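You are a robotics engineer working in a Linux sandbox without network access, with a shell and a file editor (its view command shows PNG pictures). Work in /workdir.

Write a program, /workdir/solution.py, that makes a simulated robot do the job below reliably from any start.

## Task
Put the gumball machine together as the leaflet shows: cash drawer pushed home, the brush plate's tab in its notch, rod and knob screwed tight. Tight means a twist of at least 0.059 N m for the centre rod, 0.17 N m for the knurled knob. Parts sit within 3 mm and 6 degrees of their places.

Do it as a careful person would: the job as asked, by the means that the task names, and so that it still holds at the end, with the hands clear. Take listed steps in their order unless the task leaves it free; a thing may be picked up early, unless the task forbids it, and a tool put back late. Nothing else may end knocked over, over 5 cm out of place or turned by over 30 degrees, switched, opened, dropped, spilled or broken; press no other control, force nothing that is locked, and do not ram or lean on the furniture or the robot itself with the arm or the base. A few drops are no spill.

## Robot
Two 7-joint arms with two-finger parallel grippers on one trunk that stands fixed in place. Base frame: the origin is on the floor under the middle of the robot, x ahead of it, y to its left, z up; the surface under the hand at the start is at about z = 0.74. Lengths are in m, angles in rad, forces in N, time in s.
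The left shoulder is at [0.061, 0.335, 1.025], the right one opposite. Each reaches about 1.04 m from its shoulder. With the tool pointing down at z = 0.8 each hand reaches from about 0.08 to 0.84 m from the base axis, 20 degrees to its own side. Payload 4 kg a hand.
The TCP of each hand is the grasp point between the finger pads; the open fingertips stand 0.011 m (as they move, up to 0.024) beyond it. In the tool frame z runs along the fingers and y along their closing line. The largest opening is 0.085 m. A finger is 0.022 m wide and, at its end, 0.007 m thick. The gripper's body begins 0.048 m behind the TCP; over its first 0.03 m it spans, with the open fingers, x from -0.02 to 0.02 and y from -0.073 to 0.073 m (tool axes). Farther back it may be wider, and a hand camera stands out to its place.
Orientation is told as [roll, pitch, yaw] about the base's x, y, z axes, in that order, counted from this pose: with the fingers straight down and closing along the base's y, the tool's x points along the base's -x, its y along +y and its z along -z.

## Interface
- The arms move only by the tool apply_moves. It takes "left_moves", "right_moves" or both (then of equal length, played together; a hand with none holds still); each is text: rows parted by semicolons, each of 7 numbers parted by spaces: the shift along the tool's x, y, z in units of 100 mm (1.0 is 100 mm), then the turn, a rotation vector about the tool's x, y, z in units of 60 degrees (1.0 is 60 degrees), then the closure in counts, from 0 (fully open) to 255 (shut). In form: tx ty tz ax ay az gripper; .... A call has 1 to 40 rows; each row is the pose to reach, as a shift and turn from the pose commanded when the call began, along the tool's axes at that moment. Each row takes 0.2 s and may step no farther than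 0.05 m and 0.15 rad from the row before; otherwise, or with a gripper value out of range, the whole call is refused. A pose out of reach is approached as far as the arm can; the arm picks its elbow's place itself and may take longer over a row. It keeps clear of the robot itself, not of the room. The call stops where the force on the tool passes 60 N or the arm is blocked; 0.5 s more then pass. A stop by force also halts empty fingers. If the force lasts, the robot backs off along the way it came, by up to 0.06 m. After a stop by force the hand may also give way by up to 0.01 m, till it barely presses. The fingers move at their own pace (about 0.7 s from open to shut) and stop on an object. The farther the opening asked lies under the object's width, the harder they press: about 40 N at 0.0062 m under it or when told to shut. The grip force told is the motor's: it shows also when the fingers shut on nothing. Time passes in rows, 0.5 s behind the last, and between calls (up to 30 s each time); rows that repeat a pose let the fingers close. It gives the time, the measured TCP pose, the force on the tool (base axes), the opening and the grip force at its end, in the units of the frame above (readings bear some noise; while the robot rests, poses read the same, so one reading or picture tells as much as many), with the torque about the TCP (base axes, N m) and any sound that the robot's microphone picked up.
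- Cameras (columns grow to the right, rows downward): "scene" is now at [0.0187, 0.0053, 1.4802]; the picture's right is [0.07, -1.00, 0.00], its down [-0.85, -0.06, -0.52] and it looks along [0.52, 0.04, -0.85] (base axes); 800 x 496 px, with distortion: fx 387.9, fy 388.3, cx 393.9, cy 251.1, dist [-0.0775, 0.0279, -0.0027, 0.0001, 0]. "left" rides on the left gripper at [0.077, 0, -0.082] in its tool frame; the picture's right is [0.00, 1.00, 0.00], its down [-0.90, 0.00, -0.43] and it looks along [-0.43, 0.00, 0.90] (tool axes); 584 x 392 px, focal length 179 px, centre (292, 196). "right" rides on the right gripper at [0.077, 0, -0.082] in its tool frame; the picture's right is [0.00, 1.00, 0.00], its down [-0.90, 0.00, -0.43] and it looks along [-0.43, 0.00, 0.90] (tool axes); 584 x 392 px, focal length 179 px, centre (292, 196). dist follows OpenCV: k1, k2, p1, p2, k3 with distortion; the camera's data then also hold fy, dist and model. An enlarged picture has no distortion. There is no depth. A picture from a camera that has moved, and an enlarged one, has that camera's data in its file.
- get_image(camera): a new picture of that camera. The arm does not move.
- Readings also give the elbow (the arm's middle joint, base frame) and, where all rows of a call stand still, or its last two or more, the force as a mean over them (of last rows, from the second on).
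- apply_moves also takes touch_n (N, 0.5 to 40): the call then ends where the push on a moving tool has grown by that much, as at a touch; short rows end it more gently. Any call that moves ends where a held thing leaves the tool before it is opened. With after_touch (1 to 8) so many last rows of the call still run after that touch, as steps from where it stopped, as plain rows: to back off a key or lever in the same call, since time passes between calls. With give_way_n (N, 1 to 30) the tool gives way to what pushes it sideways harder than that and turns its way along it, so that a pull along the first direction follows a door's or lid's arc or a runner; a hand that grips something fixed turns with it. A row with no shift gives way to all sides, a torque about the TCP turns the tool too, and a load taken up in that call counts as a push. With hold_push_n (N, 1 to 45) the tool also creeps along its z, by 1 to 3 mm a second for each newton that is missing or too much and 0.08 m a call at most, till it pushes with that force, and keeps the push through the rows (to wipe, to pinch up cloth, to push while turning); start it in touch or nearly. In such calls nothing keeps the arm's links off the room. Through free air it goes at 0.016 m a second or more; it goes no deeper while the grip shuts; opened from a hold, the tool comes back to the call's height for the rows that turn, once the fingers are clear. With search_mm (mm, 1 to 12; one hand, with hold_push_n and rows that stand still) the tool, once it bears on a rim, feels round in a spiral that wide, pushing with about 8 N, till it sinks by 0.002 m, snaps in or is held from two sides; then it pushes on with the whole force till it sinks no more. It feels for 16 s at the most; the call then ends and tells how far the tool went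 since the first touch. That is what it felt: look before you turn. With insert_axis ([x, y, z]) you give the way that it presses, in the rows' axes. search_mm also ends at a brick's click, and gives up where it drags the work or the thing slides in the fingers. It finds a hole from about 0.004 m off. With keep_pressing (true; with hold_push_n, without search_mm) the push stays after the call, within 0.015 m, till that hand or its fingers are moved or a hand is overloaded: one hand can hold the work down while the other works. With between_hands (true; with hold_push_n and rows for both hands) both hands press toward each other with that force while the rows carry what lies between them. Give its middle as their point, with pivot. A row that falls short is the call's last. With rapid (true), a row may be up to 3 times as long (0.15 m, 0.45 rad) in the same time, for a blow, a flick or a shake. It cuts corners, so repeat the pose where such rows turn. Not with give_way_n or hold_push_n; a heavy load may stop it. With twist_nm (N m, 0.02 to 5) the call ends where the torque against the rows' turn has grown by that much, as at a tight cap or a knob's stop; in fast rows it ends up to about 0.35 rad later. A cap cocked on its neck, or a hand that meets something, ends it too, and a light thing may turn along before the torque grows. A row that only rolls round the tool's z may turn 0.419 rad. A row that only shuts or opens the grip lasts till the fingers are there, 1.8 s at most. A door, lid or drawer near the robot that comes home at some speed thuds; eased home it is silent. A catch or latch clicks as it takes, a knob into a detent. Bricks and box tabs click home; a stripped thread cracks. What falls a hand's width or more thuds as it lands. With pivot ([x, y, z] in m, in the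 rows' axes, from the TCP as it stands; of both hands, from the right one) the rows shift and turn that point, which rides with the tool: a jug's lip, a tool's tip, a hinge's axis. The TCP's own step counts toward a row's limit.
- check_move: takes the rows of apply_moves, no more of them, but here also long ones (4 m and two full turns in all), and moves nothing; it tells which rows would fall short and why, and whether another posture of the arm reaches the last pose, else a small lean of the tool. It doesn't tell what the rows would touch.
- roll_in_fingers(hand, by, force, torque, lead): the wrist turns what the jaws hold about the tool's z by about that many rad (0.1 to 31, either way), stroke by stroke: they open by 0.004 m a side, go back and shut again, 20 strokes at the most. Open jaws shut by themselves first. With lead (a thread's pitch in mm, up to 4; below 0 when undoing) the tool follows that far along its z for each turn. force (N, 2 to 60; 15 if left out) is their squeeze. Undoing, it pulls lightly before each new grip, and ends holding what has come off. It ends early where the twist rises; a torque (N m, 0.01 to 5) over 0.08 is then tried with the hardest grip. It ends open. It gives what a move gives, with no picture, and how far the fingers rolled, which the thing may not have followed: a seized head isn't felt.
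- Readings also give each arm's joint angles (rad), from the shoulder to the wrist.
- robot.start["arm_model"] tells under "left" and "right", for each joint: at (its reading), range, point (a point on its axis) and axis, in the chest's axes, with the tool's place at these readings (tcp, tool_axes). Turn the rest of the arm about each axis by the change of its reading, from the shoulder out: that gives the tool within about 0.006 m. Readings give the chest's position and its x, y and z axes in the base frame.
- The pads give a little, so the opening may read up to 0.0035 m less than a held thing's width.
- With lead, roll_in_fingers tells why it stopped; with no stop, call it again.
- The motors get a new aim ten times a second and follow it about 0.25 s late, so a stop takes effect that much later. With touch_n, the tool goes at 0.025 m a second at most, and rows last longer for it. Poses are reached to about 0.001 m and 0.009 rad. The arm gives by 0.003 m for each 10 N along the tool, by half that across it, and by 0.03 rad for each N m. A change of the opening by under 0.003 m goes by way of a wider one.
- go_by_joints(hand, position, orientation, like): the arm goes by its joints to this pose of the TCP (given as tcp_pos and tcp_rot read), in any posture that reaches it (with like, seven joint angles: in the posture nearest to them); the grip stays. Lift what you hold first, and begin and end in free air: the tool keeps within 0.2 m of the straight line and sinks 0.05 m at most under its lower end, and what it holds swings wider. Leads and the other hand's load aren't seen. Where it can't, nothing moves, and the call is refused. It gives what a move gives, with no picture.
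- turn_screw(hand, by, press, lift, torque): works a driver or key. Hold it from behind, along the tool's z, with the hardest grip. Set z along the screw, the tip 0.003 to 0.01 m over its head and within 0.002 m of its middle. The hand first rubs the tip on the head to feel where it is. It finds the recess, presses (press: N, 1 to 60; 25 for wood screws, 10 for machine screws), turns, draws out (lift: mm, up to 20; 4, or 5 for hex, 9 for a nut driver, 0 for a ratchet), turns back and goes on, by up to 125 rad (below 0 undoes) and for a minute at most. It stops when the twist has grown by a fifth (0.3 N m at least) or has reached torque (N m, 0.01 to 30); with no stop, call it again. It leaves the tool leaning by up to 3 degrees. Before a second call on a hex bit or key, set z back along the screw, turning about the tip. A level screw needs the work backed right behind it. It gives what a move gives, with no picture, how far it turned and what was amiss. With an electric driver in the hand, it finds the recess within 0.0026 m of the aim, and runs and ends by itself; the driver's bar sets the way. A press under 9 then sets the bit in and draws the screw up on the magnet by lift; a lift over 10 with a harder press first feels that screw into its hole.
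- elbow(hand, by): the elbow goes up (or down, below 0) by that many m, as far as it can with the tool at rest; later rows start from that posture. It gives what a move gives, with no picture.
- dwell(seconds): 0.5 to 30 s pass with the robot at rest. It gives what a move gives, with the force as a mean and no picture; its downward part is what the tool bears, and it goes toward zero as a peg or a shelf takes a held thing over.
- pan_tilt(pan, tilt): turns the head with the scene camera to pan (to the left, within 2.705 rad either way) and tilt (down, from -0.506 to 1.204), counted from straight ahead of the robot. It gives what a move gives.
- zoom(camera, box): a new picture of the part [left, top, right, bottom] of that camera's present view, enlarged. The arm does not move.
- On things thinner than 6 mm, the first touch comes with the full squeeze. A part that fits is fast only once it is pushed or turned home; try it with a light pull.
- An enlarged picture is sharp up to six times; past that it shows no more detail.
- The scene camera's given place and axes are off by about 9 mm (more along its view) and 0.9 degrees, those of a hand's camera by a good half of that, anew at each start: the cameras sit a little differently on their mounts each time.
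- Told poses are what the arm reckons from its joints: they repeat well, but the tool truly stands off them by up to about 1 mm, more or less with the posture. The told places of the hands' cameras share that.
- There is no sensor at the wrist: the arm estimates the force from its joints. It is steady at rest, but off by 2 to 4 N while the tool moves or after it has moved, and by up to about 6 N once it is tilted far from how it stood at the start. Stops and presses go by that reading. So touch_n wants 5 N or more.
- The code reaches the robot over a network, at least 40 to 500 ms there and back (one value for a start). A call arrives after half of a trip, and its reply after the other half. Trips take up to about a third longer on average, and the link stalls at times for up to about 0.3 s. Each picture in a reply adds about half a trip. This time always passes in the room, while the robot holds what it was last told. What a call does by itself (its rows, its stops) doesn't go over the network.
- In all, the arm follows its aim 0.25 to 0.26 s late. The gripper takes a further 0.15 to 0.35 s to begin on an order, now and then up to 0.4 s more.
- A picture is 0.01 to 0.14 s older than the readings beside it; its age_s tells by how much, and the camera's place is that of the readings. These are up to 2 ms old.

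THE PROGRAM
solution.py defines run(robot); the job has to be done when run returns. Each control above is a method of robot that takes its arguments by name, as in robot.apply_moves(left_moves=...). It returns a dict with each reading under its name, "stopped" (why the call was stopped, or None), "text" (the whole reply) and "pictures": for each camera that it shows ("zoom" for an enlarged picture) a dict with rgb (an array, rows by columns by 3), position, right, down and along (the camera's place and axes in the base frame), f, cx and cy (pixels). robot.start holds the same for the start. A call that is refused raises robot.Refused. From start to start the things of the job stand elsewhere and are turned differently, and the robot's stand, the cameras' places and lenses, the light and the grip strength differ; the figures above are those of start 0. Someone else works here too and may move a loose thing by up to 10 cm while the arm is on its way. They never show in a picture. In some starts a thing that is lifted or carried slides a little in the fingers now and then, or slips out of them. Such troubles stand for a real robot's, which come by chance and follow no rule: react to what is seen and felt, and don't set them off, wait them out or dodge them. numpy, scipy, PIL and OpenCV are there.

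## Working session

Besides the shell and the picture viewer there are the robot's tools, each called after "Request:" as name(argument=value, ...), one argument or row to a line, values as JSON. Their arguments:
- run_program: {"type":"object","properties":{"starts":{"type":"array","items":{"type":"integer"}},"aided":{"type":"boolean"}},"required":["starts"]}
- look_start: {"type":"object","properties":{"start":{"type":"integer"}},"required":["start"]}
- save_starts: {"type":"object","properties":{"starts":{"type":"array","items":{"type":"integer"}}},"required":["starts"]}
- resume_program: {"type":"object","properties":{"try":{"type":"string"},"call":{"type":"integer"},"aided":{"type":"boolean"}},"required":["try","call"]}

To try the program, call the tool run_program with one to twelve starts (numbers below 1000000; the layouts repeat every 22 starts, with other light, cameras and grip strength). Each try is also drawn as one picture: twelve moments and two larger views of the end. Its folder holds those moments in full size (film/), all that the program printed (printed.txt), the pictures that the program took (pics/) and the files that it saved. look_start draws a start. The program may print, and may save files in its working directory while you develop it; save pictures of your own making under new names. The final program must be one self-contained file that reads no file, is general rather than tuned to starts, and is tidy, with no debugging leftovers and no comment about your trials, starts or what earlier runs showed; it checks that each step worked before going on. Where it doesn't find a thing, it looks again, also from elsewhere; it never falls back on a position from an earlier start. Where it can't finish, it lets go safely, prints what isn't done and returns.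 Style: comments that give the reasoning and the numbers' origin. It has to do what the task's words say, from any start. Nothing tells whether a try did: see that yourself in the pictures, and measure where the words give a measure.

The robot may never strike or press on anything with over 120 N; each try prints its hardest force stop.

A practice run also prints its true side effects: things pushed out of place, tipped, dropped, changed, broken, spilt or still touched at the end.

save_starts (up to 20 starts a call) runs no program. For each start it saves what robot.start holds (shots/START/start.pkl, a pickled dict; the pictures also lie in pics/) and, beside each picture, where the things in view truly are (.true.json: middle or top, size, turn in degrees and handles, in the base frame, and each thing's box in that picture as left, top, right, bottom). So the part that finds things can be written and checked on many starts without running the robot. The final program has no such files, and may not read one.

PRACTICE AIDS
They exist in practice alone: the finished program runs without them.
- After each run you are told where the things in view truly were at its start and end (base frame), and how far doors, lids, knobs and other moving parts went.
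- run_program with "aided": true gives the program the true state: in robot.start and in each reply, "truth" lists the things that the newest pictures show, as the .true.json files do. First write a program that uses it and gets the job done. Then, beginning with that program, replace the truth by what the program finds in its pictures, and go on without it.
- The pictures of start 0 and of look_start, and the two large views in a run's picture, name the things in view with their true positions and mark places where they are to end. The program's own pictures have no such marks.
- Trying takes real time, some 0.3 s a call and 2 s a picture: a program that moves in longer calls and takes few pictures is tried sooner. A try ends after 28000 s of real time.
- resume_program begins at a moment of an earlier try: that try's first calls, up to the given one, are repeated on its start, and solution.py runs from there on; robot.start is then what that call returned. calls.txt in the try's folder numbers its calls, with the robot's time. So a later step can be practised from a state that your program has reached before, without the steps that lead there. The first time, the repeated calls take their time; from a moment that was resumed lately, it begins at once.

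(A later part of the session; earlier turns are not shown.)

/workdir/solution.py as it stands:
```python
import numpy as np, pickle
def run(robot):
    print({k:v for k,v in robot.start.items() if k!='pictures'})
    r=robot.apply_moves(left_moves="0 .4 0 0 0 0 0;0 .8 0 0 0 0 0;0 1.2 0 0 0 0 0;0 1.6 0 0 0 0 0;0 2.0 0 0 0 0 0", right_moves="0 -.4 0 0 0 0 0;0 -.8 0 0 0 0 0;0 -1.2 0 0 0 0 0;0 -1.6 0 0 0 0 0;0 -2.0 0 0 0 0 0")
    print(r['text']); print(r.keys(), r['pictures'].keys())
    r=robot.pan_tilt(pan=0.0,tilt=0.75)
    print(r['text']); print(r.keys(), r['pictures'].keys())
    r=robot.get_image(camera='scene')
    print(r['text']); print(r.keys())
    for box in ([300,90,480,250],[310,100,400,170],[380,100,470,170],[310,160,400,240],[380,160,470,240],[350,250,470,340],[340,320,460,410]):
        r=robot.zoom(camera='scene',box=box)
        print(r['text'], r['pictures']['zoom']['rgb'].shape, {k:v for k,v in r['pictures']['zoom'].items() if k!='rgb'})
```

View /workdir/runs/002_start0/film.png

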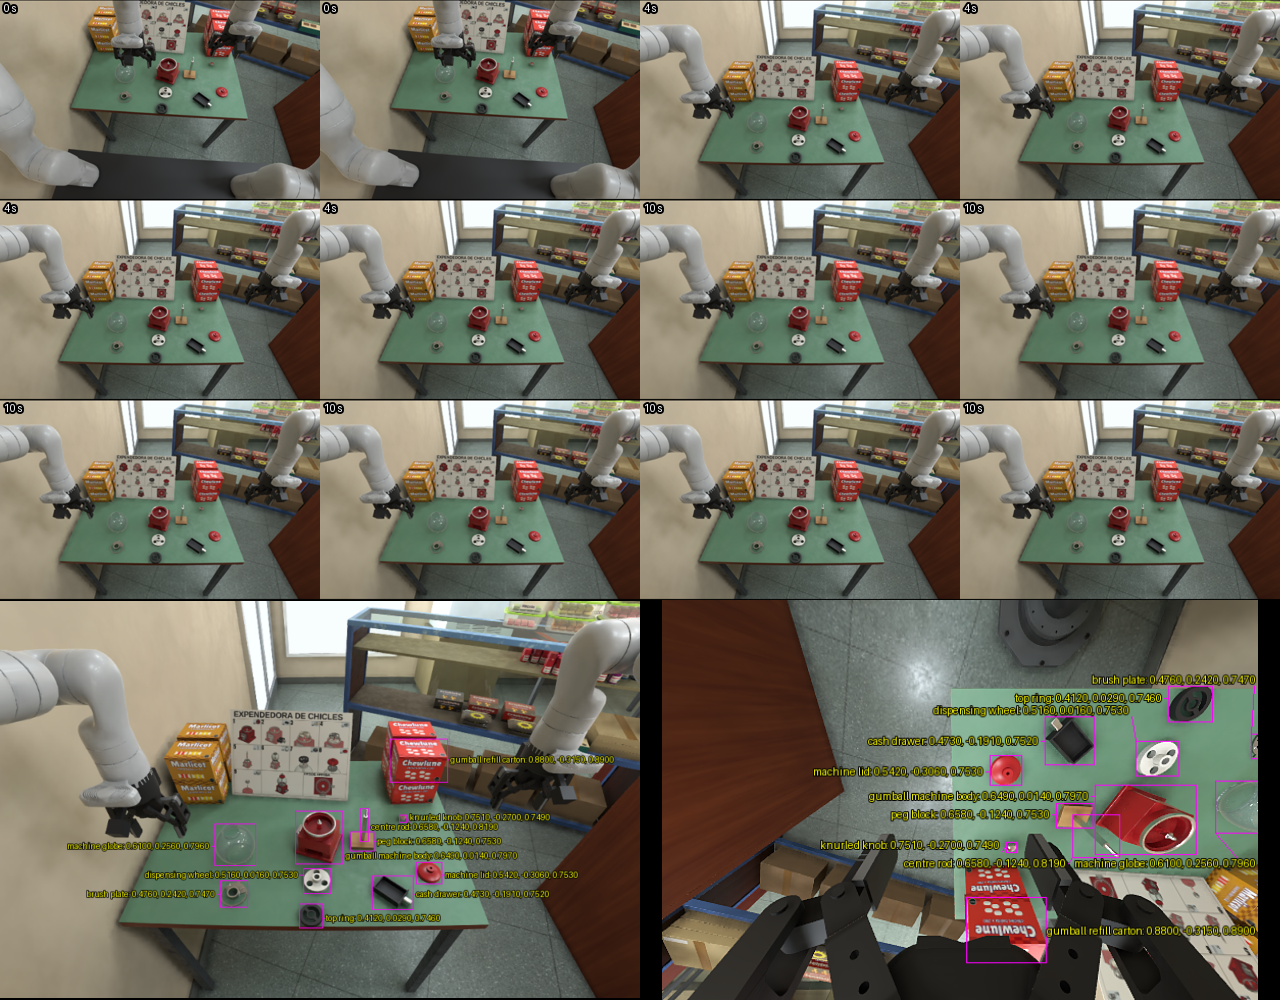

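View /workdir/runs/002_start0/pics/004_zoom.png

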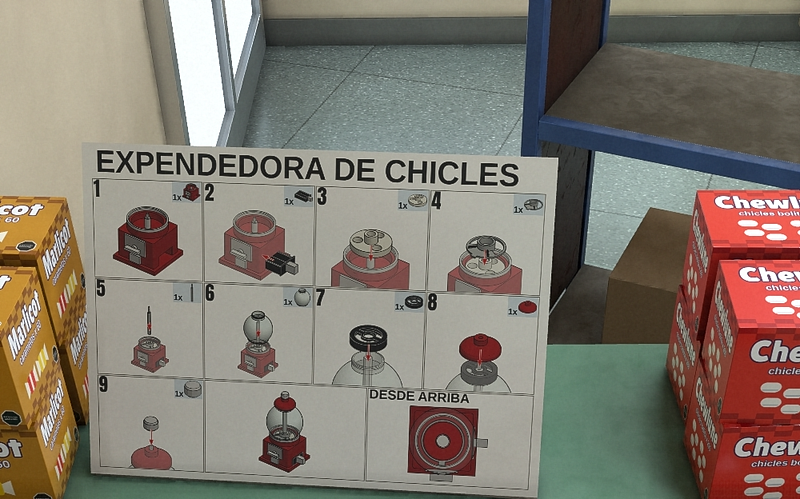

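View /workdir/runs/002_start0/pics/009_zoom.png

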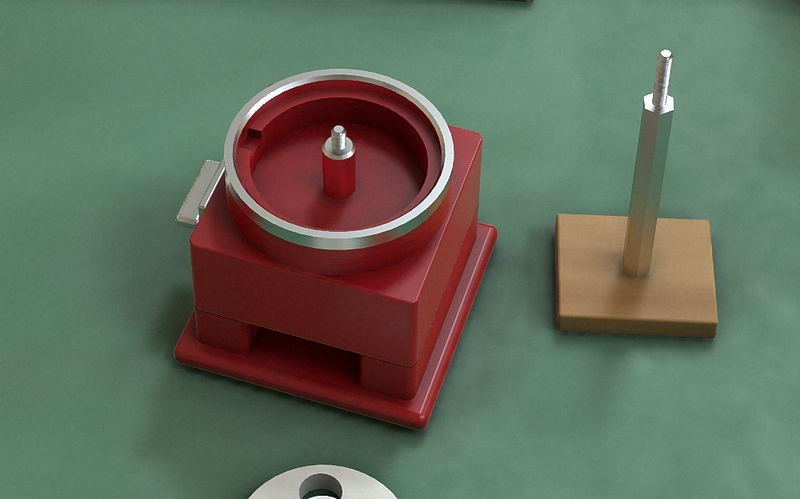

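View /workdir/runs/002_start0/pics/010_zoom.png

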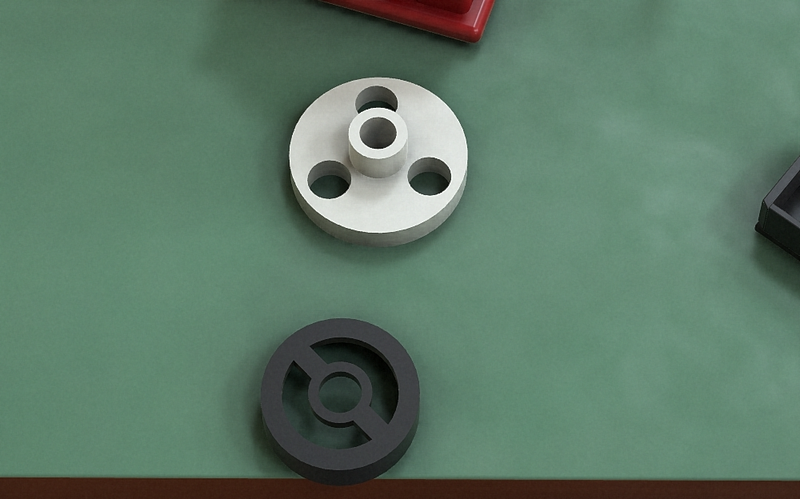

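```bash
cd /workdir; python3 - <<'E'
import cv2,numpy as np,json,pickle
ims=[cv2.imread(f'shots/{i}/pics/000_scene.png') for i in range(12)]
print([i.shape for i in ims])
c=[cv2.resize(i[0:340,100:700],(600,340)) for i in ims]
cv2.imwrite('pics/m1.png',np.vstack([np.hstack(c[i:i+3]) for i in range(0,12,3)]))
for i in range(12):
    s=pickle.load(open(f'shots/{i}/start.pkl','rb'))
    print(i,s['left_tcp_pos'],s['right_tcp_pos'],s['head pan, tilt'],s['chest position'],s['left_tcp_rot'],s['right_tcp_rot'])
    seen={}
    for cam in ('scene','left','right'):
        for t in json.load(open(f'shots/{i}/pics/000_{cam}.true.json'))['things']:
            seen[t['name']]=t
    for n,t in seen.items(): print('   ',n,t['centre'],t['size'],t['yaw'],t['tilt'],t['foot_top_z'])
E
```

```text
[(496, 800, 3), (496, 800, 3), (496, 800, 3), (496, 800, 3), (496, 800, 3), (496, 800, 3), (496, 800, 3), (496, 800, 3), (496, 800, 3), (496, 800, 3), (496, 800, 3), (496, 800, 3)]
0 [0.4407, 0.1296, 1.039] [0.5023, -0.208, 1.0533] [0.07, 1.021] [0.0001, -0.0, 1.0246] [0.001, 0.0, 0.0] [0.0, 0.0, -0.002]
    gumball machine body [0.649, 0.014, 0.797] [0.116, 0.128, 0.114] 161.0 0 [0.74, 0.854]
    cash drawer [0.473, -0.191, 0.752] [0.104, 0.056, 0.025] -130.0 0 [0.74, 0.765]
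    dispensing wheel [0.516, 0.016, 0.753] [0.073, 0.073, 0.026] -88.0 0 [0.74, 0.765]
    brush plate [0.476, 0.242, 0.747] [0.073, 0.078, 0.014] 79.0 0 [0.74, 0.754]
    machine globe [0.61, 0.256, 0.796] [0.115, 0.112, 0.113] 8.0 0 [0.74, 0.853]
    top ring [0.412, 0.029, 0.746] [0.06, 0.06, 0.013] -136.0 0 [0.74, 0.753]
    machine lid [0.542, -0.306, 0.753] [0.068, 0.068, 0.026] -93.0 0 [0.74, 0.766]
    centre rod [0.658, -0.124, 0.819] [0.012, 0.014, 0.135] -93.0 0 [0.752, 0.887]
    knurled knob [0.751, -0.27, 0.749] [0.025, 0.025, 0.018] 4.0 0 [0.74, 0.758]
    peg block [0.658, -0.124, 0.753] [0.07, 0.06, 0.026] -93.0 0 [0.74, 0.766]
    gumball refill carton [0.88, -0.315, 0.89] [0.15, 0.1, 0.1] -91.0 0 [0.84, 0.94]
1 [0.5185, 0.2642, 1.0418] [0.4484, -0.1011, 1.0818] [0.436, 0.799] [-0.0, -0.0003, 1.0246] [-0.001, 0.0, 0.002] [0.0, 0.0, 0.0]
    gumball machine body [0.656, 0.186, 0.797] [0.116, 0.128, 0.114] 36.0 0 [0.74, 0.854]
    cash drawer [0.794, -0.173, 0.752] [0.104, 0.056, 0.025] 28.0 0 [0.74, 0.765]
    dispensing wheel [0.82, 0.109, 0.753] [0.073, 0.073, 0.026] -153.0 0 [0.74, 0.765]
    brush plate [0.539, 0.417, 0.747] [0.073, 0.078, 0.014] -106.0 0 [0.74, 0.754]
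    machine globe [0.704, 0.433, 0.796] [0.115, 0.112, 0.113] -161.0 0 [0.74, 0.853]
    top ring [0.494, -0.059, 0.746] [0.06, 0.06, 0.013] -124.0 0 [0.74, 0.753]
    machine lid [0.564, -0.193, 0.753] [0.068, 0.068, 0.026] 100.0 0 [0.74, 0.766]
    centre rod [0.658, -0.033, 0.819] [0.012, 0.014, 0.135] -120.0 0 [0.752, 0.887]
    knurled knob [0.496, -0.136, 0.749] [0.025, 0.025, 0.018] 2.0 0 [0.74, 0.758]
    peg block [0.658, -0.033, 0.753] [0.07, 0.06, 0.026] -120.0 0 [0.74, 0.766]
2 [0.4843, 0.2467, 1.0272] [0.4414, -0.1292, 1.1061] [0.166, 0.892] [0.0, -0.0001, 1.0248] [0.0, 0.0, 0.0] [0.0, 0.0, -0.002]
    gumball machine body [0.607, 0.068, 0.797] [0.116, 0.128, 0.114] -21.0 0 [0.74, 0.854]
    cash drawer [0.533, -0.076, 0.752] [0.104, 0.056, 0.025] -20.0 0 [0.74, 0.765]
    dispensing wheel [0.51, 0.217, 0.753] [0.073, 0.073, 0.026] -105.0 0 [0.74, 0.765]
    brush plate [0.596, 0.425, 0.747] [0.073, 0.078, 0.014] 30.0 0 [0.74, 0.754]
    machine globe [0.691, 0.24, 0.796] [0.115, 0.112, 0.113] -79.0 0 [0.74, 0.853]
    top ring [0.558, -0.301, 0.746] [0.06, 0.06, 0.013] -35.0 0 [0.74, 0.753]
    machine lid [0.766, 0.039, 0.753] [0.068, 0.068, 0.026] -136.0 0 [0.74, 0.766]
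    centre rod [0.724, -0.158, 0.819] [0.012, 0.014, 0.135] -125.0 0 [0.752, 0.887]
    knurled knob [0.644, -0.219, 0.749] [0.025, 0.025, 0.018] -62.0 0 [0.74, 0.758]
3 [0.4486, 0.3055, 1.1049] [0.3755, -0.0167, 1.0459] [0.136, 0.887] [0.0002, 0.0002, 1.0247] [0.0, 0.0, 0.0] [0.002, 0.0, 0.0]
    gumball machine body [0.71, 0.209, 0.797] [0.116, 0.128, 0.114] -98.0 0 [0.74, 0.854]
    cash drawer [0.544, -0.143, 0.752] [0.104, 0.056, 0.025] 136.0 0 [0.74, 0.765]
    dispensing wheel [0.539, 0.271, 0.753] [0.073, 0.073, 0.026] -128.0 0 [0.74, 0.765]
    brush plate [0.482, 0.427, 0.747] [0.073, 0.078, 0.014] -4.0 0 [0.74, 0.754]
    machine globe [0.668, 0.431, 0.796] [0.115, 0.112, 0.113] 100.0 0 [0.74, 0.853]
    top ring [0.76, 0.065, 0.746] [0.06, 0.06, 0.013] 74.0 0 [0.74, 0.753]
    machine lid [0.708, -0.23, 0.753] [0.068, 0.068, 0.026] 39.0 0 [0.74, 0.766]
    centre rod [0.611, -0.02, 0.819] [0.012, 0.014, 0.135] -130.0 0 [0.752, 0.887]
    knurled knob [0.45, 0.124, 0.749] [0.025, 0.025, 0.018] -44.0 0 [0.74, 0.758]
    peg block [0.611, -0.02, 0.753] [0.07, 0.06, 0.026] -130.0 0 [0.74, 0.766]
4 [0.4618, 0.2863, 1.0217] [0.3753, -0.0243, 1.0811] [0.229, 0.902] [-0.0, 0.0001, 1.0248] [0.0, 0.0, 0.0] [0.0, 0.0, 0.0]
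    gumball machine body [0.655, 0.181, 0.797] [0.116, 0.128, 0.114] -42.0 0 [0.74, 0.854]
    cash drawer [0.51, -0.197, 0.752] [0.104, 0.056, 0.025] 179.0 0 [0.74, 0.765]
    dispensing wheel [0.475, 0.222, 0.753] [0.073, 0.073, 0.026] -23.0 0 [0.74, 0.765]
    brush plate [0.489, 0.076, 0.747] [0.073, 0.078, 0.014] 106.0 0 [0.74, 0.754]
    machine globe [0.589, 0.381, 0.796] [0.115, 0.112, 0.113] 111.0 0 [0.74, 0.853]
    top ring [0.457, -0.074, 0.746] [0.06, 0.06, 0.013] 100.0 0 [0.74, 0.753]
    machine lid [0.623, -0.109, 0.753] [0.068, 0.068, 0.026] 3.0 0 [0.74, 0.766]
    centre rod [0.708, -0.138, 0.819] [0.012, 0.014, 0.135] -91.0 0 [0.752, 0.887]
    knurled knob [0.572, 0.003, 0.749] [0.025, 0.025, 0.018] -131.0 0 [0.74, 0.758]
5 [0.5025, 0.2067, 1.0342] [0.4816, -0.2522, 1.0153] [0.019, 0.873] [-0.0001, -0.0002, 1.0247] [0.0, 0.0, 0.0] [0.0, -0.002, 0.0]
    gumball machine body [0.57, 0.021, 0.797] [0.116, 0.128, 0.114] -62.0 0 [0.74, 0.854]
    cash drawer [0.554, -0.286, 0.752] [0.104, 0.056, 0.025] 130.0 0 [0.74, 0.765]
    dispensing wheel [0.727, 0.125, 0.753] [0.073, 0.073, 0.026] 123.0 0 [0.74, 0.765]
    brush plate [0.548, 0.173, 0.747] [0.073, 0.078, 0.014] 167.0 0 [0.74, 0.754]
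    machine globe [0.685, 0.253, 0.796] [0.115, 0.112, 0.113] -88.0 0 [0.74, 0.853]
    top ring [0.817, -0.007, 0.746] [0.06, 0.06, 0.013] -91.0 0 [0.74, 0.753]
    machine lid [0.75, -0.261, 0.753] [0.068, 0.068, 0.026] -95.0 0 [0.74, 0.766]
    centre rod [0.705, -0.081, 0.819] [0.012, 0.014, 0.135] -85.0 0 [0.752, 0.887]
    knurled knob [0.556, -0.163, 0.749] [0.025, 0.025, 0.018] 171.0 0 [0.74, 0.758]
    peg block [0.705, -0.081, 0.753] [0.07, 0.06, 0.026] -85.0 0 [0.74, 0.766]
6 [0.4581, 0.2922, 1.1158] [0.4491, -0.0997, 1.0637] [0.072, 0.937] [0.0001, 0.0002, 1.0248] [0.0, 0.0, 0.0] [-0.004, 0.0, -0.001]
    gumball machine body [0.587, 0.094, 0.797] [0.116, 0.128, 0.114] 130.0 0 [0.74, 0.854]
    cash drawer [0.495, -0.078, 0.752] [0.104, 0.056, 0.025] -94.0 0 [0.74, 0.765]
    dispensing wheel [0.43, 0.186, 0.753] [0.073, 0.073, 0.026] -152.0 0 [0.74, 0.765]
    brush plate [0.478, 0.374, 0.747] [0.073, 0.078, 0.014] 45.0 0 [0.74, 0.754]
    machine globe [0.615, 0.326, 0.796] [0.115, 0.112, 0.113] 77.0 0 [0.74, 0.853]
    top ring [0.758, -0.088, 0.746] [0.06, 0.06, 0.013] 52.0 0 [0.74, 0.753]
    machine lid [0.736, -0.326, 0.753] [0.068, 0.068, 0.026] -155.0 0 [0.74, 0.766]
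    centre rod [0.603, -0.101, 0.819] [0.012, 0.014, 0.135] -98.0 0 [0.752, 0.887]
    knurled knob [0.44, 0.021, 0.749] [0.025, 0.025, 0.018] -173.0 0 [0.74, 0.758]
    peg block [0.603, -0.101, 0.753] [0.07, 0.06, 0.026] -98.0 0 [0.74, 0.766]
7 [0.4864, 0.241, 1.0508] [0.4355, -0.1467, 1.1187] [-0.024, 0.846] [-0.0, -0.0002, 1.0249] [0.0, 0.002, 0.0] [0.0, 0.002, -0.003]
    gumball machine body [0.684, 0.108, 0.797] [0.116, 0.128, 0.114] -165.0 0 [0.74, 0.854]
    cash drawer [0.526, -0.26, 0.752] [0.104, 0.056, 0.025] -168.0 0 [0.74, 0.765]
    dispensing wheel [0.573, 0.243, 0.753] [0.073, 0.073, 0.026] -96.0 0 [0.74, 0.765]
    brush plate [0.759, 0.365, 0.747] [0.073, 0.078, 0.014] -161.0 0 [0.74, 0.754]
    machine globe [0.842, 0.196, 0.796] [0.115, 0.112, 0.113] 93.0 0 [0.74, 0.853]
    top ring [0.501, 0.073, 0.746] [0.06, 0.06, 0.013] -71.0 0 [0.74, 0.753]
    machine lid [0.676, -0.243, 0.753] [0.068, 0.068, 0.026] -135.0 0 [0.74, 0.766]
    centre rod [0.821, -0.032, 0.819] [0.012, 0.014, 0.135] -101.0 0 [0.752, 0.887]
    knurled knob [0.577, -0.04, 0.749] [0.025, 0.025, 0.018] -1.0 0 [0.74, 0.758]
8 [0.4351, 0.3259, 1.0581] [0.3722, -0.053, 1.0442] [0.216, 0.843] [0.0001, -0.0, 1.0249] [-0.001, -0.002, 0.0] [-0.002, 0.0, 0.0]
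    gumball machine body [0.693, 0.283, 0.797] [0.116, 0.128, 0.114] 167.0 0 [0.74, 0.854]
    cash drawer [0.647, -0.041, 0.752] [0.104, 0.056, 0.025] 2.0 0 [0.74, 0.765]
    dispensing wheel [0.538, 0.194, 0.753] [0.073, 0.073, 0.026] -18.0 0 [0.74, 0.765]
    brush plate [0.549, 0.39, 0.747] [0.073, 0.078, 0.014] 161.0 0 [0.74, 0.754]
    machine globe [0.672, 0.505, 0.796] [0.115, 0.112, 0.113] -2.0 0 [0.74, 0.853]
    top ring [0.72, 0.153, 0.746] [0.06, 0.06, 0.013] 66.0 0 [0.74, 0.753]
    machine lid [0.585, -0.202, 0.753] [0.068, 0.068, 0.026] 85.0 0 [0.74, 0.766]
    centre rod [0.661, 0.047, 0.819] [0.012, 0.014, 0.135] -103.0 0 [0.752, 0.887]
    knurled knob [0.51, 0.07, 0.749] [0.025, 0.025, 0.018] -94.0 0 [0.74, 0.758]
    peg block [0.661, 0.047, 0.753] [0.07, 0.06, 0.026] -103.0 0 [0.74, 0.766]
9 [0.5072, 0.1963, 1.0237] [0.441, -0.1292, 1.0705] [-0.068, 0.771] [-0.0002, -0.0, 1.0247] [0.0, 0.0, 0.003] [-0.002, 0.002, 0.002]
    gumball machine body [0.518, 0.087, 0.797] [0.116, 0.128, 0.114] -110.0 0 [0.74, 0.854]
    cash drawer [0.565, -0.241, 0.752] [0.104, 0.056, 0.025] 133.0 0 [0.74, 0.765]
    dispensing wheel [0.531, 0.247, 0.753] [0.073, 0.073, 0.026] 89.0 0 [0.74, 0.765]
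    brush plate [0.464, 0.35, 0.747] [0.073, 0.078, 0.014] 92.0 0 [0.74, 0.754]
    machine globe [0.692, 0.161, 0.796] [0.115, 0.112, 0.113] 96.0 0 [0.74, 0.853]
    top ring [0.711, -0.026, 0.746] [0.06, 0.06, 0.013] 88.0 0 [0.74, 0.753]
    machine lid [0.704, -0.266, 0.753] [0.068, 0.068, 0.026] 155.0 0 [0.74, 0.766]
    centre rod [0.59, -0.058, 0.819] [0.012, 0.014, 0.135] -120.0 0 [0.752, 0.887]
    knurled knob [0.753, -0.134, 0.749] [0.025, 0.025, 0.018] -145.0 0 [0.74, 0.758]
    peg block [0.59, -0.058, 0.753] [0.07, 0.06, 0.026] -120.0 0 [0.74, 0.766]
10 [0.4352, 0.151, 1.0615] [0.4922, -0.2299, 1.0643] [-0.131, 0.857] [0.0002, 0.0001, 1.0249] [0.0, 0.0, 0.0] [0.0, 0.0, 0.002]
    gumball machine body [0.661, -0.055, 0.797] [0.116, 0.128, 0.114] 38.0 0 [0.74, 0.854]
    cash drawer [0.445, -0.314, 0.752] [0.104, 0.056, 0.025] 66.0 0 [0.74, 0.765]
    dispensing wheel [0.68, 0.111, 0.753] [0.073, 0.073, 0.026] 69.0 0 [0.74, 0.765]
    brush plate [0.832, 0.214, 0.747] [0.073, 0.078, 0.014] 22.0 0 [0.74, 0.754]
    machine globe [0.914, -0.014, 0.796] [0.115, 0.112, 0.113] 120.0 0 [0.74, 0.853]
    top ring [0.745, -0.201, 0.746] [0.06, 0.06, 0.013] -24.0 0 [0.74, 0.753]
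    machine lid [0.534, -0.129, 0.753] [0.068, 0.068, 0.026] 52.0 0 [0.74, 0.766]
    centre rod [0.567, -0.257, 0.819] [0.012, 0.014, 0.135] -100.0 0 [0.752, 0.887]
    knurled knob [0.585, 0.027, 0.749] [0.025, 0.025, 0.018] 91.0 0 [0.74, 0.758]
    peg block [0.567, -0.257, 0.753] [0.07, 0.06, 0.026] -100.0 0 [0.74, 0.766]
    gumball refill carton [0.612, -0.562, 0.79] [0.15, 0.1, 0.1] -132.0 0 [0.74, 0.84]
11 [0.4892, 0.2365, 1.0623] [0.4952, -0.2241, 1.0653] [0.101, 0.935] [0.0001, -0.0, 1.0248] [0.0, 0.0, 0.0] [0.002, -0.002, 0.0]
    gumball machine body [0.542, -0.026, 0.797] [0.116, 0.128, 0.114] -60.0 0 [0.74, 0.854]
    cash drawer [0.452, -0.32, 0.752] [0.104, 0.056, 0.025] -49.0 0 [0.74, 0.765]
    dispensing wheel [0.738, 0.061, 0.753] [0.073, 0.073, 0.026] 34.0 0 [0.74, 0.765]
    brush plate [0.588, 0.174, 0.747] [0.073, 0.078, 0.014] 143.0 0 [0.74, 0.754]
    machine globe [0.612, 0.398, 0.796] [0.115, 0.112, 0.113] 68.0 0 [0.74, 0.853]
    top ring [0.446, -0.18, 0.746] [0.06, 0.06, 0.013] 168.0 0 [0.74, 0.753]
    machine lid [0.626, -0.314, 0.753] [0.068, 0.068, 0.026] -159.0 0 [0.74, 0.766]
    centre rod [0.688, -0.123, 0.819] [0.012, 0.014, 0.135] -82.0 0 [0.752, 0.887]
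    knurled knob [0.705, -0.053, 0.749] [0.025, 0.025, 0.018] -176.0 0 [0.74, 0.758]
    peg block [0.688, -0.123, 0.753] [0.07, 0.06, 0.026] -82.0 0 [0.74, 0.766]
    gumball refill carton [0.88, -0.315, 0.89] [0.15, 0.1, 0.1] -91.0 0 [0.84, 0.94]
```

View /workdir/pics/m1.png

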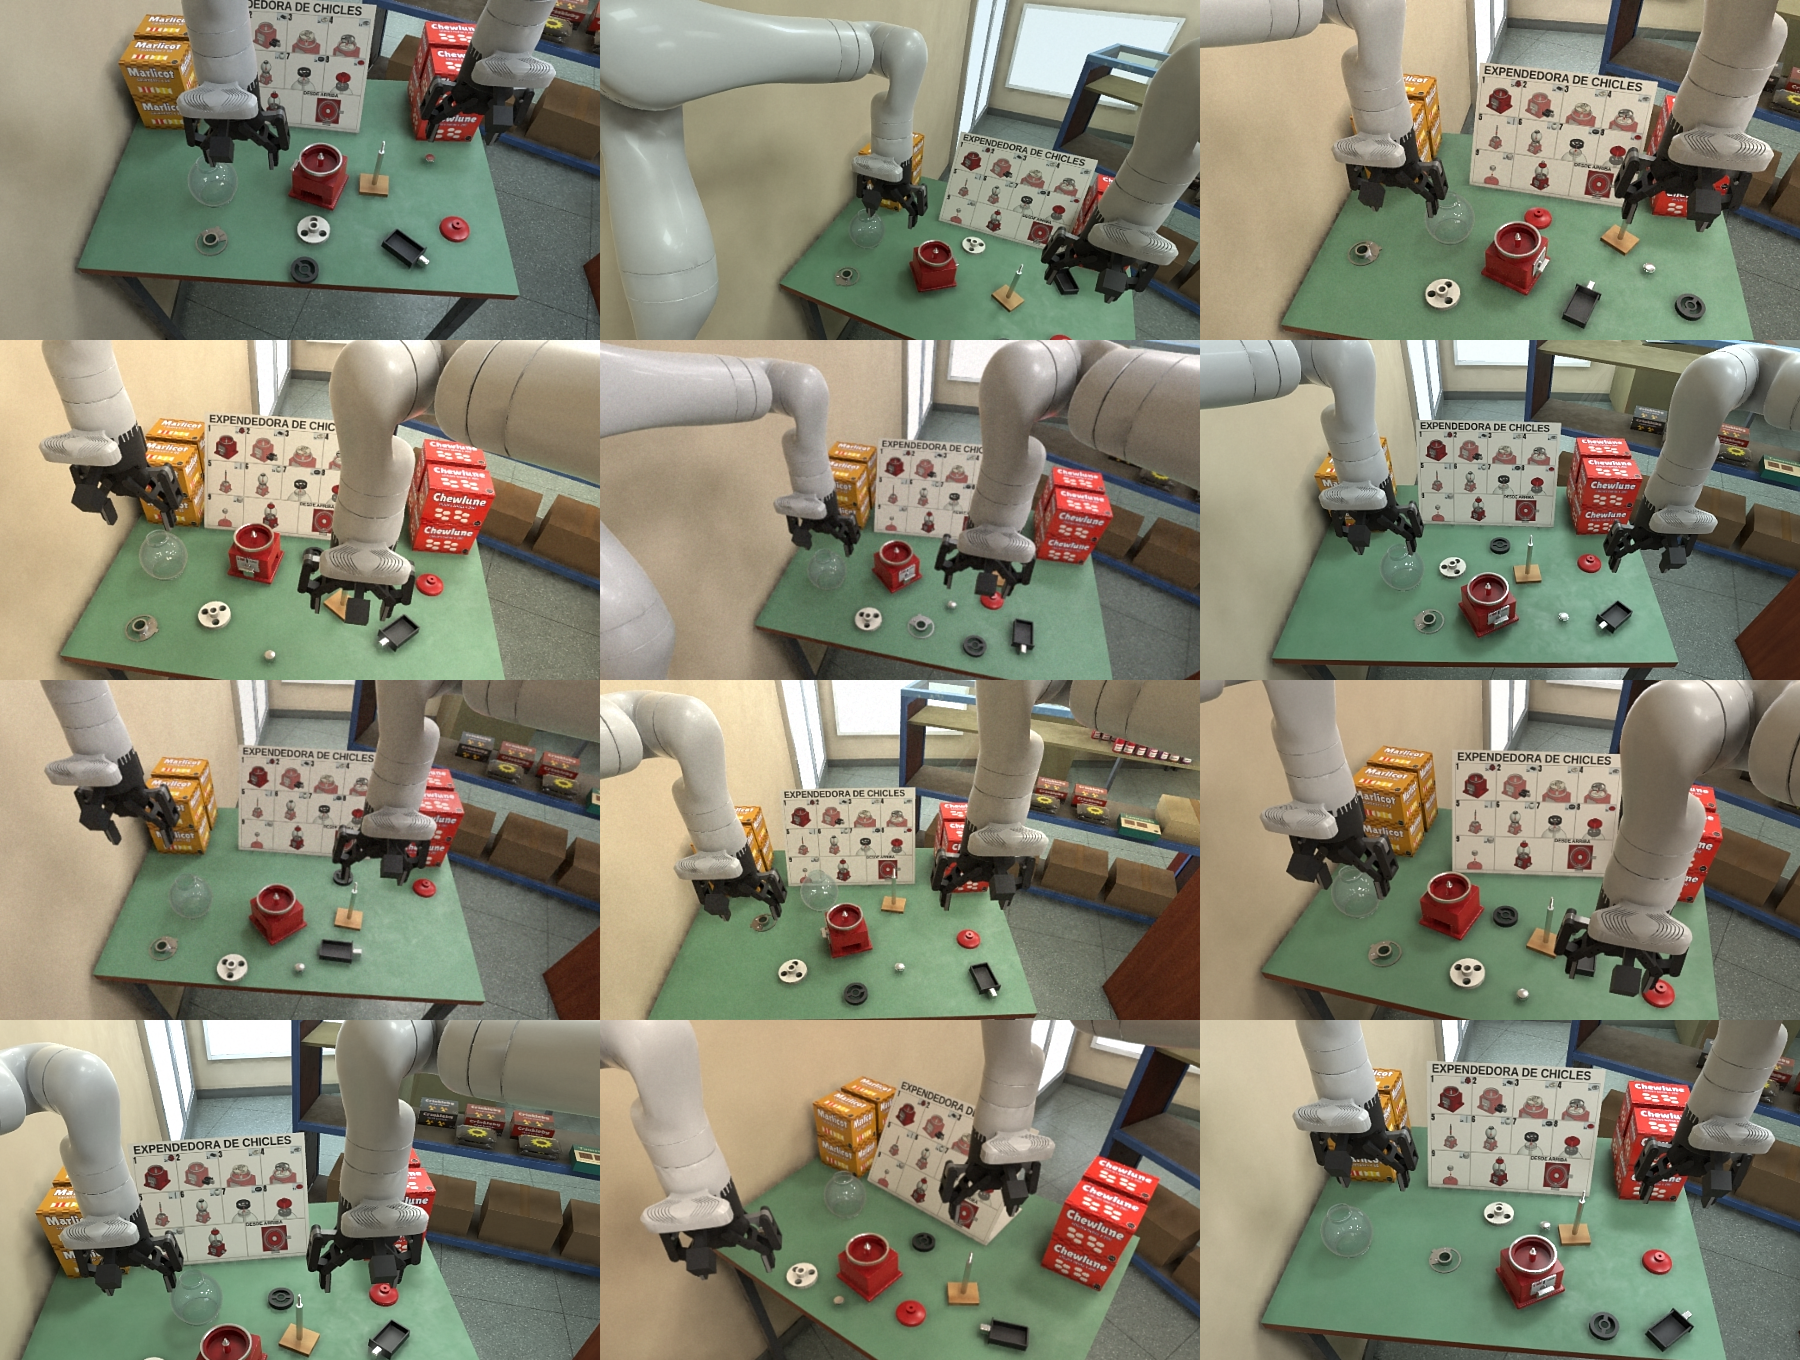

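```bash
mkdir -p /workdir/dev; cd /workdir/dev; cat > lib0.py <<'E'
import numpy as np, pickle, cv2, time
from scipy.spatial.transform import Rotation as Rot
R0=np.diag([-1.,1,-1])
CAM=np.array([0.077,0,-0.082])
def down(yaw): return Rot.from_euler('z',yaw).as_matrix()@R0
class Arm:
    def __init__(s,robot,side):
        s.robot=robot; s.side=side; s.grip=0; s.read(robot.start); s.cp=s.p.copy(); s.cR=s.R.copy()
        s.grip=int(np.clip(round((0.0852-s.opening)/0.0852*255),0,255))
    def read(s,r):
        s.r=r
        s.p=np.array(r[s.side+'_tcp_pos']); s.R=Rot.from_euler('xyz',r[s.side+'_tcp_rot']).as_matrix()@R0
        s.q=np.array(r[s.side+'_joint angles']); s.f=np.array(r[s.side+'_ft_force']); s.t=np.array(r[s.side+'_torque']); s.opening=r[s.side+'_opening']
    def rows(s,p,R,step=0.04,turn=0.14,grip=None,hold=0):
        d=s.cR.T@(np.array(p)-s.cp); w=Rot.from_matrix(s.cR.T@R).as_rotvec()
        n=max(1,int(np.ceil(max(np.linalg.norm(d)/step,np.linalg.norm(w)/turn))))
        g=s.grip if grip is None else grip
        out=[list(d*10*k/n)+list(w/(np.pi/3)*k/n)+[g] for k in range(1,n+1)]
        return out+[out[-1]]*hold
    def go(s,p=None,R=None,step=0.04,turn=0.14,grip=None,hold=0,**kw):
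        p=s.cp if p is None else np.array(p,float); R=s.cR if R is None else R
        rows=s.rows(p,R,step,turn,grip,hold)
        if grip is not None: s.grip=grip
        if len(rows)>40:
            rows=rows[:40]; last=np.array(rows[-1])
            r=s.robot.apply_moves(**{s.side+'_moves':fmt(rows)},**kw); s.read(r)
            s.cp=s.cp+s.cR@last[:3]/10; s.cR=s.cR@Rot.from_rotvec(last[3:6]*np.pi/3).as_matrix()
            if r['stopped']:
                s.cp=s.p.copy(); s.cR=s.R.copy(); print('STOP',r['stopped']); return r
            return s.go(p,R,step,turn,grip,hold,**kw)
        r=s.robot.apply_moves(**{s.side+'_moves':fmt(rows)},**kw); s.read(r)
        if r['stopped'] or np.linalg.norm(s.p-p)>0.004 or kw.get('hold_push_n'):
            print('STOP',r['stopped'],np.round(s.p-p,4)); s.cp=s.p.copy(); s.cR=s.R.copy()
        else: s.cp=p.copy(); s.cR=R.copy()
        return r
    def err(s):
        return np.round((s.p-s.cp)*1000,2),np.round(Rot.from_matrix(s.R@s.cR.T).as_rotvec(),4)
    def cam(s):
        return dict(position=s.p+s.R@CAM,right=s.R@[0,1,0],down=s.R@[-.9026,0,-.4305],along=s.R@[-.4305,0,.9026],f=179.3,cx=292,cy=196)
    def zoom_on(s,P,r):
        c=s.cam(); d=np.array(P)-c['position']; z=d@c['along']
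        u=c['cx']+c['f']*(d@c['right'])/z; v=c['cy']+c['f']*(d@c['down'])/z
        h=max(c['f']*r/z*np.linalg.norm(d)/z,33); w=h*584/392
        box=[int(max(0,u-w)),int(max(0,v-h)),int(min(584,u+w)),int(min(392,v+h))]
        return s.robot.zoom(camera=s.side,box=box)
def fmt(rows): return ';'.join(' '.join('%.5f'%v for v in r[:6])+' %d'%r[6] for r in rows)
def truth(r): return {t['name']:t for t in r['truth']}
E
cat > e1.py <<'E'
def run(robot):
    T=truth(robot.start)
    L=Arm(robot,'left'); Rr=Arm(robot,'right')
    log=[]
    def shot(a,P,r,name):
        z=a.zoom_on(P,r); print(name,z['text'],a.err(),a.q)
        log.append((name,a.side,a.p.copy(),a.R.copy(),z['pictures']['zoom']))
    L.go([0.44,0.38,1.05],down(np.radians(30)))
    for a,names in ((Rr,['gumball machine body','cash drawer','machine lid','knurled knob','centre rod','top ring','dispensing wheel']),(L,['brush plate','machine globe','dispensing wheel'])):
        sg=1 if a is L else -1
        for n in names:
            t=T[n]; c=np.array(t['centre']); r=max(t['size'])*0.68
            top=t['foot_top_z'][1]
            # top view
            R=down(sg*np.radians(30))
            z=max(top+0.05,0.80)
            p=np.array([c[0],c[1],0])-R@[0.077,0,0]; p[2]=0.96
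            a.go(p,R); 
            p[2]=0.93 if top>0.8 else 0.91
            a.go(p,R); shot(a,c,r,n+' top')
            p=np.array([c[0],c[1],max(top+0.04,0.82)])
            a.go([p[0],p[1],0.96],R); a.go(p,R); shot(a,c,r,n+' obl')
            a.go([p[0],p[1],0.96],R)
        a.go([0.45,sg*0.38,1.05],down(sg*np.radians(30)))
    pickle.dump(log,open('log.pkl','wb'))
E
cat lib0.py e1.py > ../solution.py
```

```text
(no output)
```

Request:
run_program(
  starts=[0],
  aided=true,
)

```text
start 0: the program ran to its end; ended at 122 s after 73 calls; force stops 0; side effects: none; picture: runs/003_start0/film.png
truly, at the start (base frame, m): gumball machine body middle [0.649, 0.014, 0.797], turned 161.0 degrees; cash drawer middle [0.473, -0.191, 0.752], turned -130.0 degrees; dispensing wheel middle [0.516, 0.016, 0.753], turned -88.0 degrees; brush plate middle [0.476, 0.242, 0.747], turned 79.0 degrees; machine globe middle [0.61, 0.256, 0.796], turned 8.0 degrees; top ring middle [0.412, 0.029, 0.746], turned -136.0 degrees; machine lid middle [0.542, -0.306, 0.753], turned -93.0 degrees; centre rod middle [0.658, -0.124, 0.819], turned -93.0 degrees; knurled knob middle [0.751, -0.27, 0.749], turned 4.0 degrees; peg block middle [0.658, -0.124, 0.753], turned -93.0 degrees; gumball refill carton middle [0.88, -0.315, 0.89], turned -91.0 degrees
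truly, at the end (base frame, m): gumball machine body middle [0.649, 0.014, 0.797], turned 161.0 degrees; cash drawer middle [0.473, -0.191, 0.752], turned -130.0 degrees; dispensing wheel middle [0.516, 0.016, 0.753], turned -88.0 degrees; brush plate middle [0.476, 0.242, 0.747], turned 79.0 degrees; machine globe middle [0.61, 0.256, 0.796], turned 8.0 degrees; top ring middle [0.412, 0.029, 0.746], turned -136.0 degrees; machine lid middle [0.542, -0.306, 0.753], turned -93.0 degrees; centre rod middle [0.658, -0.124, 0.819], turned -93.0 degrees; knurled knob middle [0.751, -0.27, 0.749], turned 4.0 degrees; peg block middle [0.658, -0.124, 0.753], turned -93.0 degrees
0621  0.      0.0468]
knurled knob top 5.94 times; it has an f, cx and cy of its own (array([0., 0., 0.]), array([0., 0., 0.])) [ 0.023  1.227 -0.449  0.042  0.445  1.871  2.571]
knurled knob obl 5.94 times; it has an f, cx and cy of its own (array([-1.2, -1.1,  1. ]), array([-0.0025, -0.0043,  0.0016])) [-0.031  1.189 -0.461  0.621  0.436  1.386  2.384]
centre rod top 1.88 times; it has an f, cx and cy of its own (array([-1.18, -0.4 ,  0.4 ]), array([-0.0027, -0.0007,  0.0016])) [ 0.164  1.105 -0.443  0.435  0.396  1.639  2.274]
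centre rod obl 2.43 times; it has an f, cx and cy of its own (array([-0.5, -0.1,  0.4]), array([-0.0027, -0.0007,  0.0016])) [ 0.147  0.929 -0.51   0.866  0.407  1.428  2.087]
top ring top 5.36 times; it has an f, cx and cy of its own (array([-1.08, -0.7 , -0.3 ]), array([-0.0036, -0.0002,  0.0016])) [ 0.347  0.7   -0.541  1.407  0.375  1.141  1.677]
top ring obl 4.63 times; it has an f, cx and cy of its own (array([-0.7, -1. , -0.2]), array([-0.0027, -0.0007,  0.0016])) [ 0.494  0.773 -0.496  1.606  0.449  0.878  1.457]
dispensing wheel top 4.26 times; it has an f, cx and cy of its own (array([-0.88, -0.6 , -0.1 ]), array([-0.0027, -0.0007, -0.0004])) [ 0.305  0.874 -0.525  1.049  0.412  1.314  1.847]
dispensing wheel obl 3.66 times; it has an f, cx and cy of its own (array([-0.5, -0.6, -0.4]), array([-0.0027, -0.0007,  0.0016])) [ 0.394  0.901 -0.496  1.319  0.452  1.033  1.656]
brush plate top 4.11 times; it has an f, cx and cy of its own (array([-0.68,  0.4 ,  0.4 ]), array([0.    , 0.    , 0.0014])) [-0.093  0.565 -0.298  1.574  0.185  1.028  2.358]
brush plate obl 3.56 times; it has an f, cx and cy of its own (array([0.4, 0.8, 0.7]), array([-0.0007, -0.0027,  0.0014])) [ 0.023  0.6   -0.262  1.887  0.232  0.682  2.196]
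machine globe top 2.45 times; it has an f, cx and cy of its own (array([0.42, 0.1 , 0.6 ]), array([-0.0007, -0.0027,  0.0034])) [-0.056  0.85  -0.271  0.953  0.208  1.36   2.445]
machine globe obl 2.72 times; it has an f, cx and cy of its own (array([-0.4,  0.1, -0.7]), array([0.    , 0.    , 0.0034])) [-0.026  0.733 -0.291  1.323  0.216  1.115  2.327]
dispensing wheel top 4.29 times; it has an f, cx and cy of its own (array([-0.08,  1.  ,  0.6 ]), array([ 0.001 , -0.0017,  0.0014])) [ 0.342  0.796 -0.295  1.133  0.222  1.241  1.991]
dispensing wheel obl 3.66 times; it has an f, cx and cy of its own (array([0.6, 0. , 0.3]), array([-0.0007, -0.0027,  0.0014])) [ 0.452  0.822 -0.271  1.405  0.246  0.944  1.833]
```

```bash
cd /workdir; cat runs/003_start0/printed.txt | head -12; ls runs/003_start0 runs/003_start0/pics | head -60; python3 - <<'E'
import cv2,numpy as np,pickle
log=pickle.load(open('runs/003_start0/log.pkl','rb'))
ims=[]
for n,s,p,R,z in log:
    im=z['rgb'][:,:,::-1].copy(); print(n,im.shape,z['f'])
    im=cv2.resize(im,(584,392)); cv2.putText(im,n,(5,20),0,0.6,(0,255,255),2); ims.append(im)
cv2.imwrite('pics/m1.png',np.vstack([np.hstack(ims[i:i+2]) for i in range(0,6,2)]))
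cv2.imwrite('pics/m2.png',np.vstack([np.hstack(ims[i:i+2]) for i in range(6,12,2)]))
cv2.imwrite('pics/m3.png',np.vstack([np.hstack(ims[i:i+2]) for i in range(12,18,2)]))
E
```

```text
STOP None [-0.0269 -0.0216  0.0105]
STOP None [-0.0232 -0.0186  0.0336]
gumball machine body top 2.63 times; it has an f, cx and cy of its own (array([0., 0., 0.]), array([0., 0., 0.])) [ 0.41   1.211 -0.564  0.066  0.552  1.864  2.225]
gumball machine body obl 2.45 times; it has an f, cx and cy of its own (array([-0.2, -0.5,  0.8]), array([-0.0017,  0.001 , -0.0064])) [ 0.414  1.108 -0.487  0.562  0.435  1.529  1.944]
cash drawer top 3.04 times; it has an f, cx and cy of its own (array([-0.28,  0.3 ,  0.9 ]), array([-0.0025,  0.0037, -0.0064])) [-0.14   0.627 -0.562  1.543  0.363  1.08   2.1  ]
cash drawer obl 2.61 times; it has an f, cx and cy of its own (array([-0.7,  0.1,  0.9]), array([-0.0025,  0.0037, -0.0064])) [-0.017  0.665 -0.51   1.84   0.454  0.759  1.873]
machine lid top 4.63 times; it has an f, cx and cy of its own (array([-1.08,  0.  ,  0.4 ]), array([-0.0025,  0.0037, -0.0074])) [-0.319  0.749 -0.553  1.314  0.398  1.19   2.349]
machine lid obl 3.96 times; it has an f, cx and cy of its own (array([-0.7, -0.1,  0.6]), array([-0.0016,  0.0032, -0.0074])) [-0.274  0.744 -0.517  1.676  0.463  0.848  2.169]
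STOP None [-0.0646  0.0002 -0.0006]
STOP None [-0.0621  0.      0.0468]
knurled knob top 5.94 times; it has an f, cx and cy of its own (array([0., 0., 0.]), array([0., 0., 0.])) [ 0.023  1.227 -0.449  0.042  0.445  1.871  2.571]
knurled knob obl 5.94 times; it has an f, cx and cy of its own (array([-1.2, -1.1,  1. ]), array([-0.0025, -0.0043,  0.0016])) [-0.031  1.189 -0.461  0.621  0.436  1.386  2.384]
runs/003_start0:
calls.txt
film
film.png
log.pkl
pics
printed.txt
solution.py

runs/003_start0/pics:
000_left.json
000_left.png
000_right.json
000_right.png
000_scene.json
000_scene.png
005_zoom.json
005_zoom.png
009_zoom.json
009_zoom.png
014_zoom.json
014_zoom.png
018_zoom.json
018_zoom.png
023_zoom.json
023_zoom.png
027_zoom.json
027_zoom.png
032_zoom.json
032_zoom.png
036_zoom.json
036_zoom.png
041_zoom.json
041_zoom.png
045_zoom.json
045_zoom.png
050_zoom.json
050_zoom.png
053_zoom.json
053_zoom.png
059_zoom.json
059_zoom.png
062_zoom.json
062_zoom.png
069_zoom.json
069_zoom.png
073_zoom.json
073_zoom.png
078_zoom.json
078_zoom.png
082_zoom.json
082_zoom.png
087_zoom.json
087_zoom.png
090_zoom.json
090_zoom.png
gumball machine body top (392, 584, 3) 471.7
gumball machine body obl (392, 584, 3) 439.3
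cash drawer top (392, 584, 3) 544.9
cash drawer obl (392, 584, 3) 468.6
machine lid top (392, 584, 3) 831.0
machine lid obl (392, 584, 3) 710.0
knurled knob top (392, 584, 3) 1064.9
knurled knob obl (392, 584, 3) 1064.9
centre rod top (392, 584, 3) 336.3
centre rod obl (392, 584, 3) 436.3
top ring top (392, 584, 3) 960.7
top ring obl (392, 584, 3) 831.0
dispensing wheel top (392, 584, 3) 764.0
dispensing wheel obl (392, 584, 3) 656.9
brush plate top (392, 584, 3) 737.4
brush plate obl (392, 584, 3) 638.5
machine globe top (392, 584, 3) 440.0
machine globe obl (392, 584, 3) 487.0
dispensing wheel top (392, 584, 3) 769.9
dispensing wheel obl (392, 584, 3) 656.9
```

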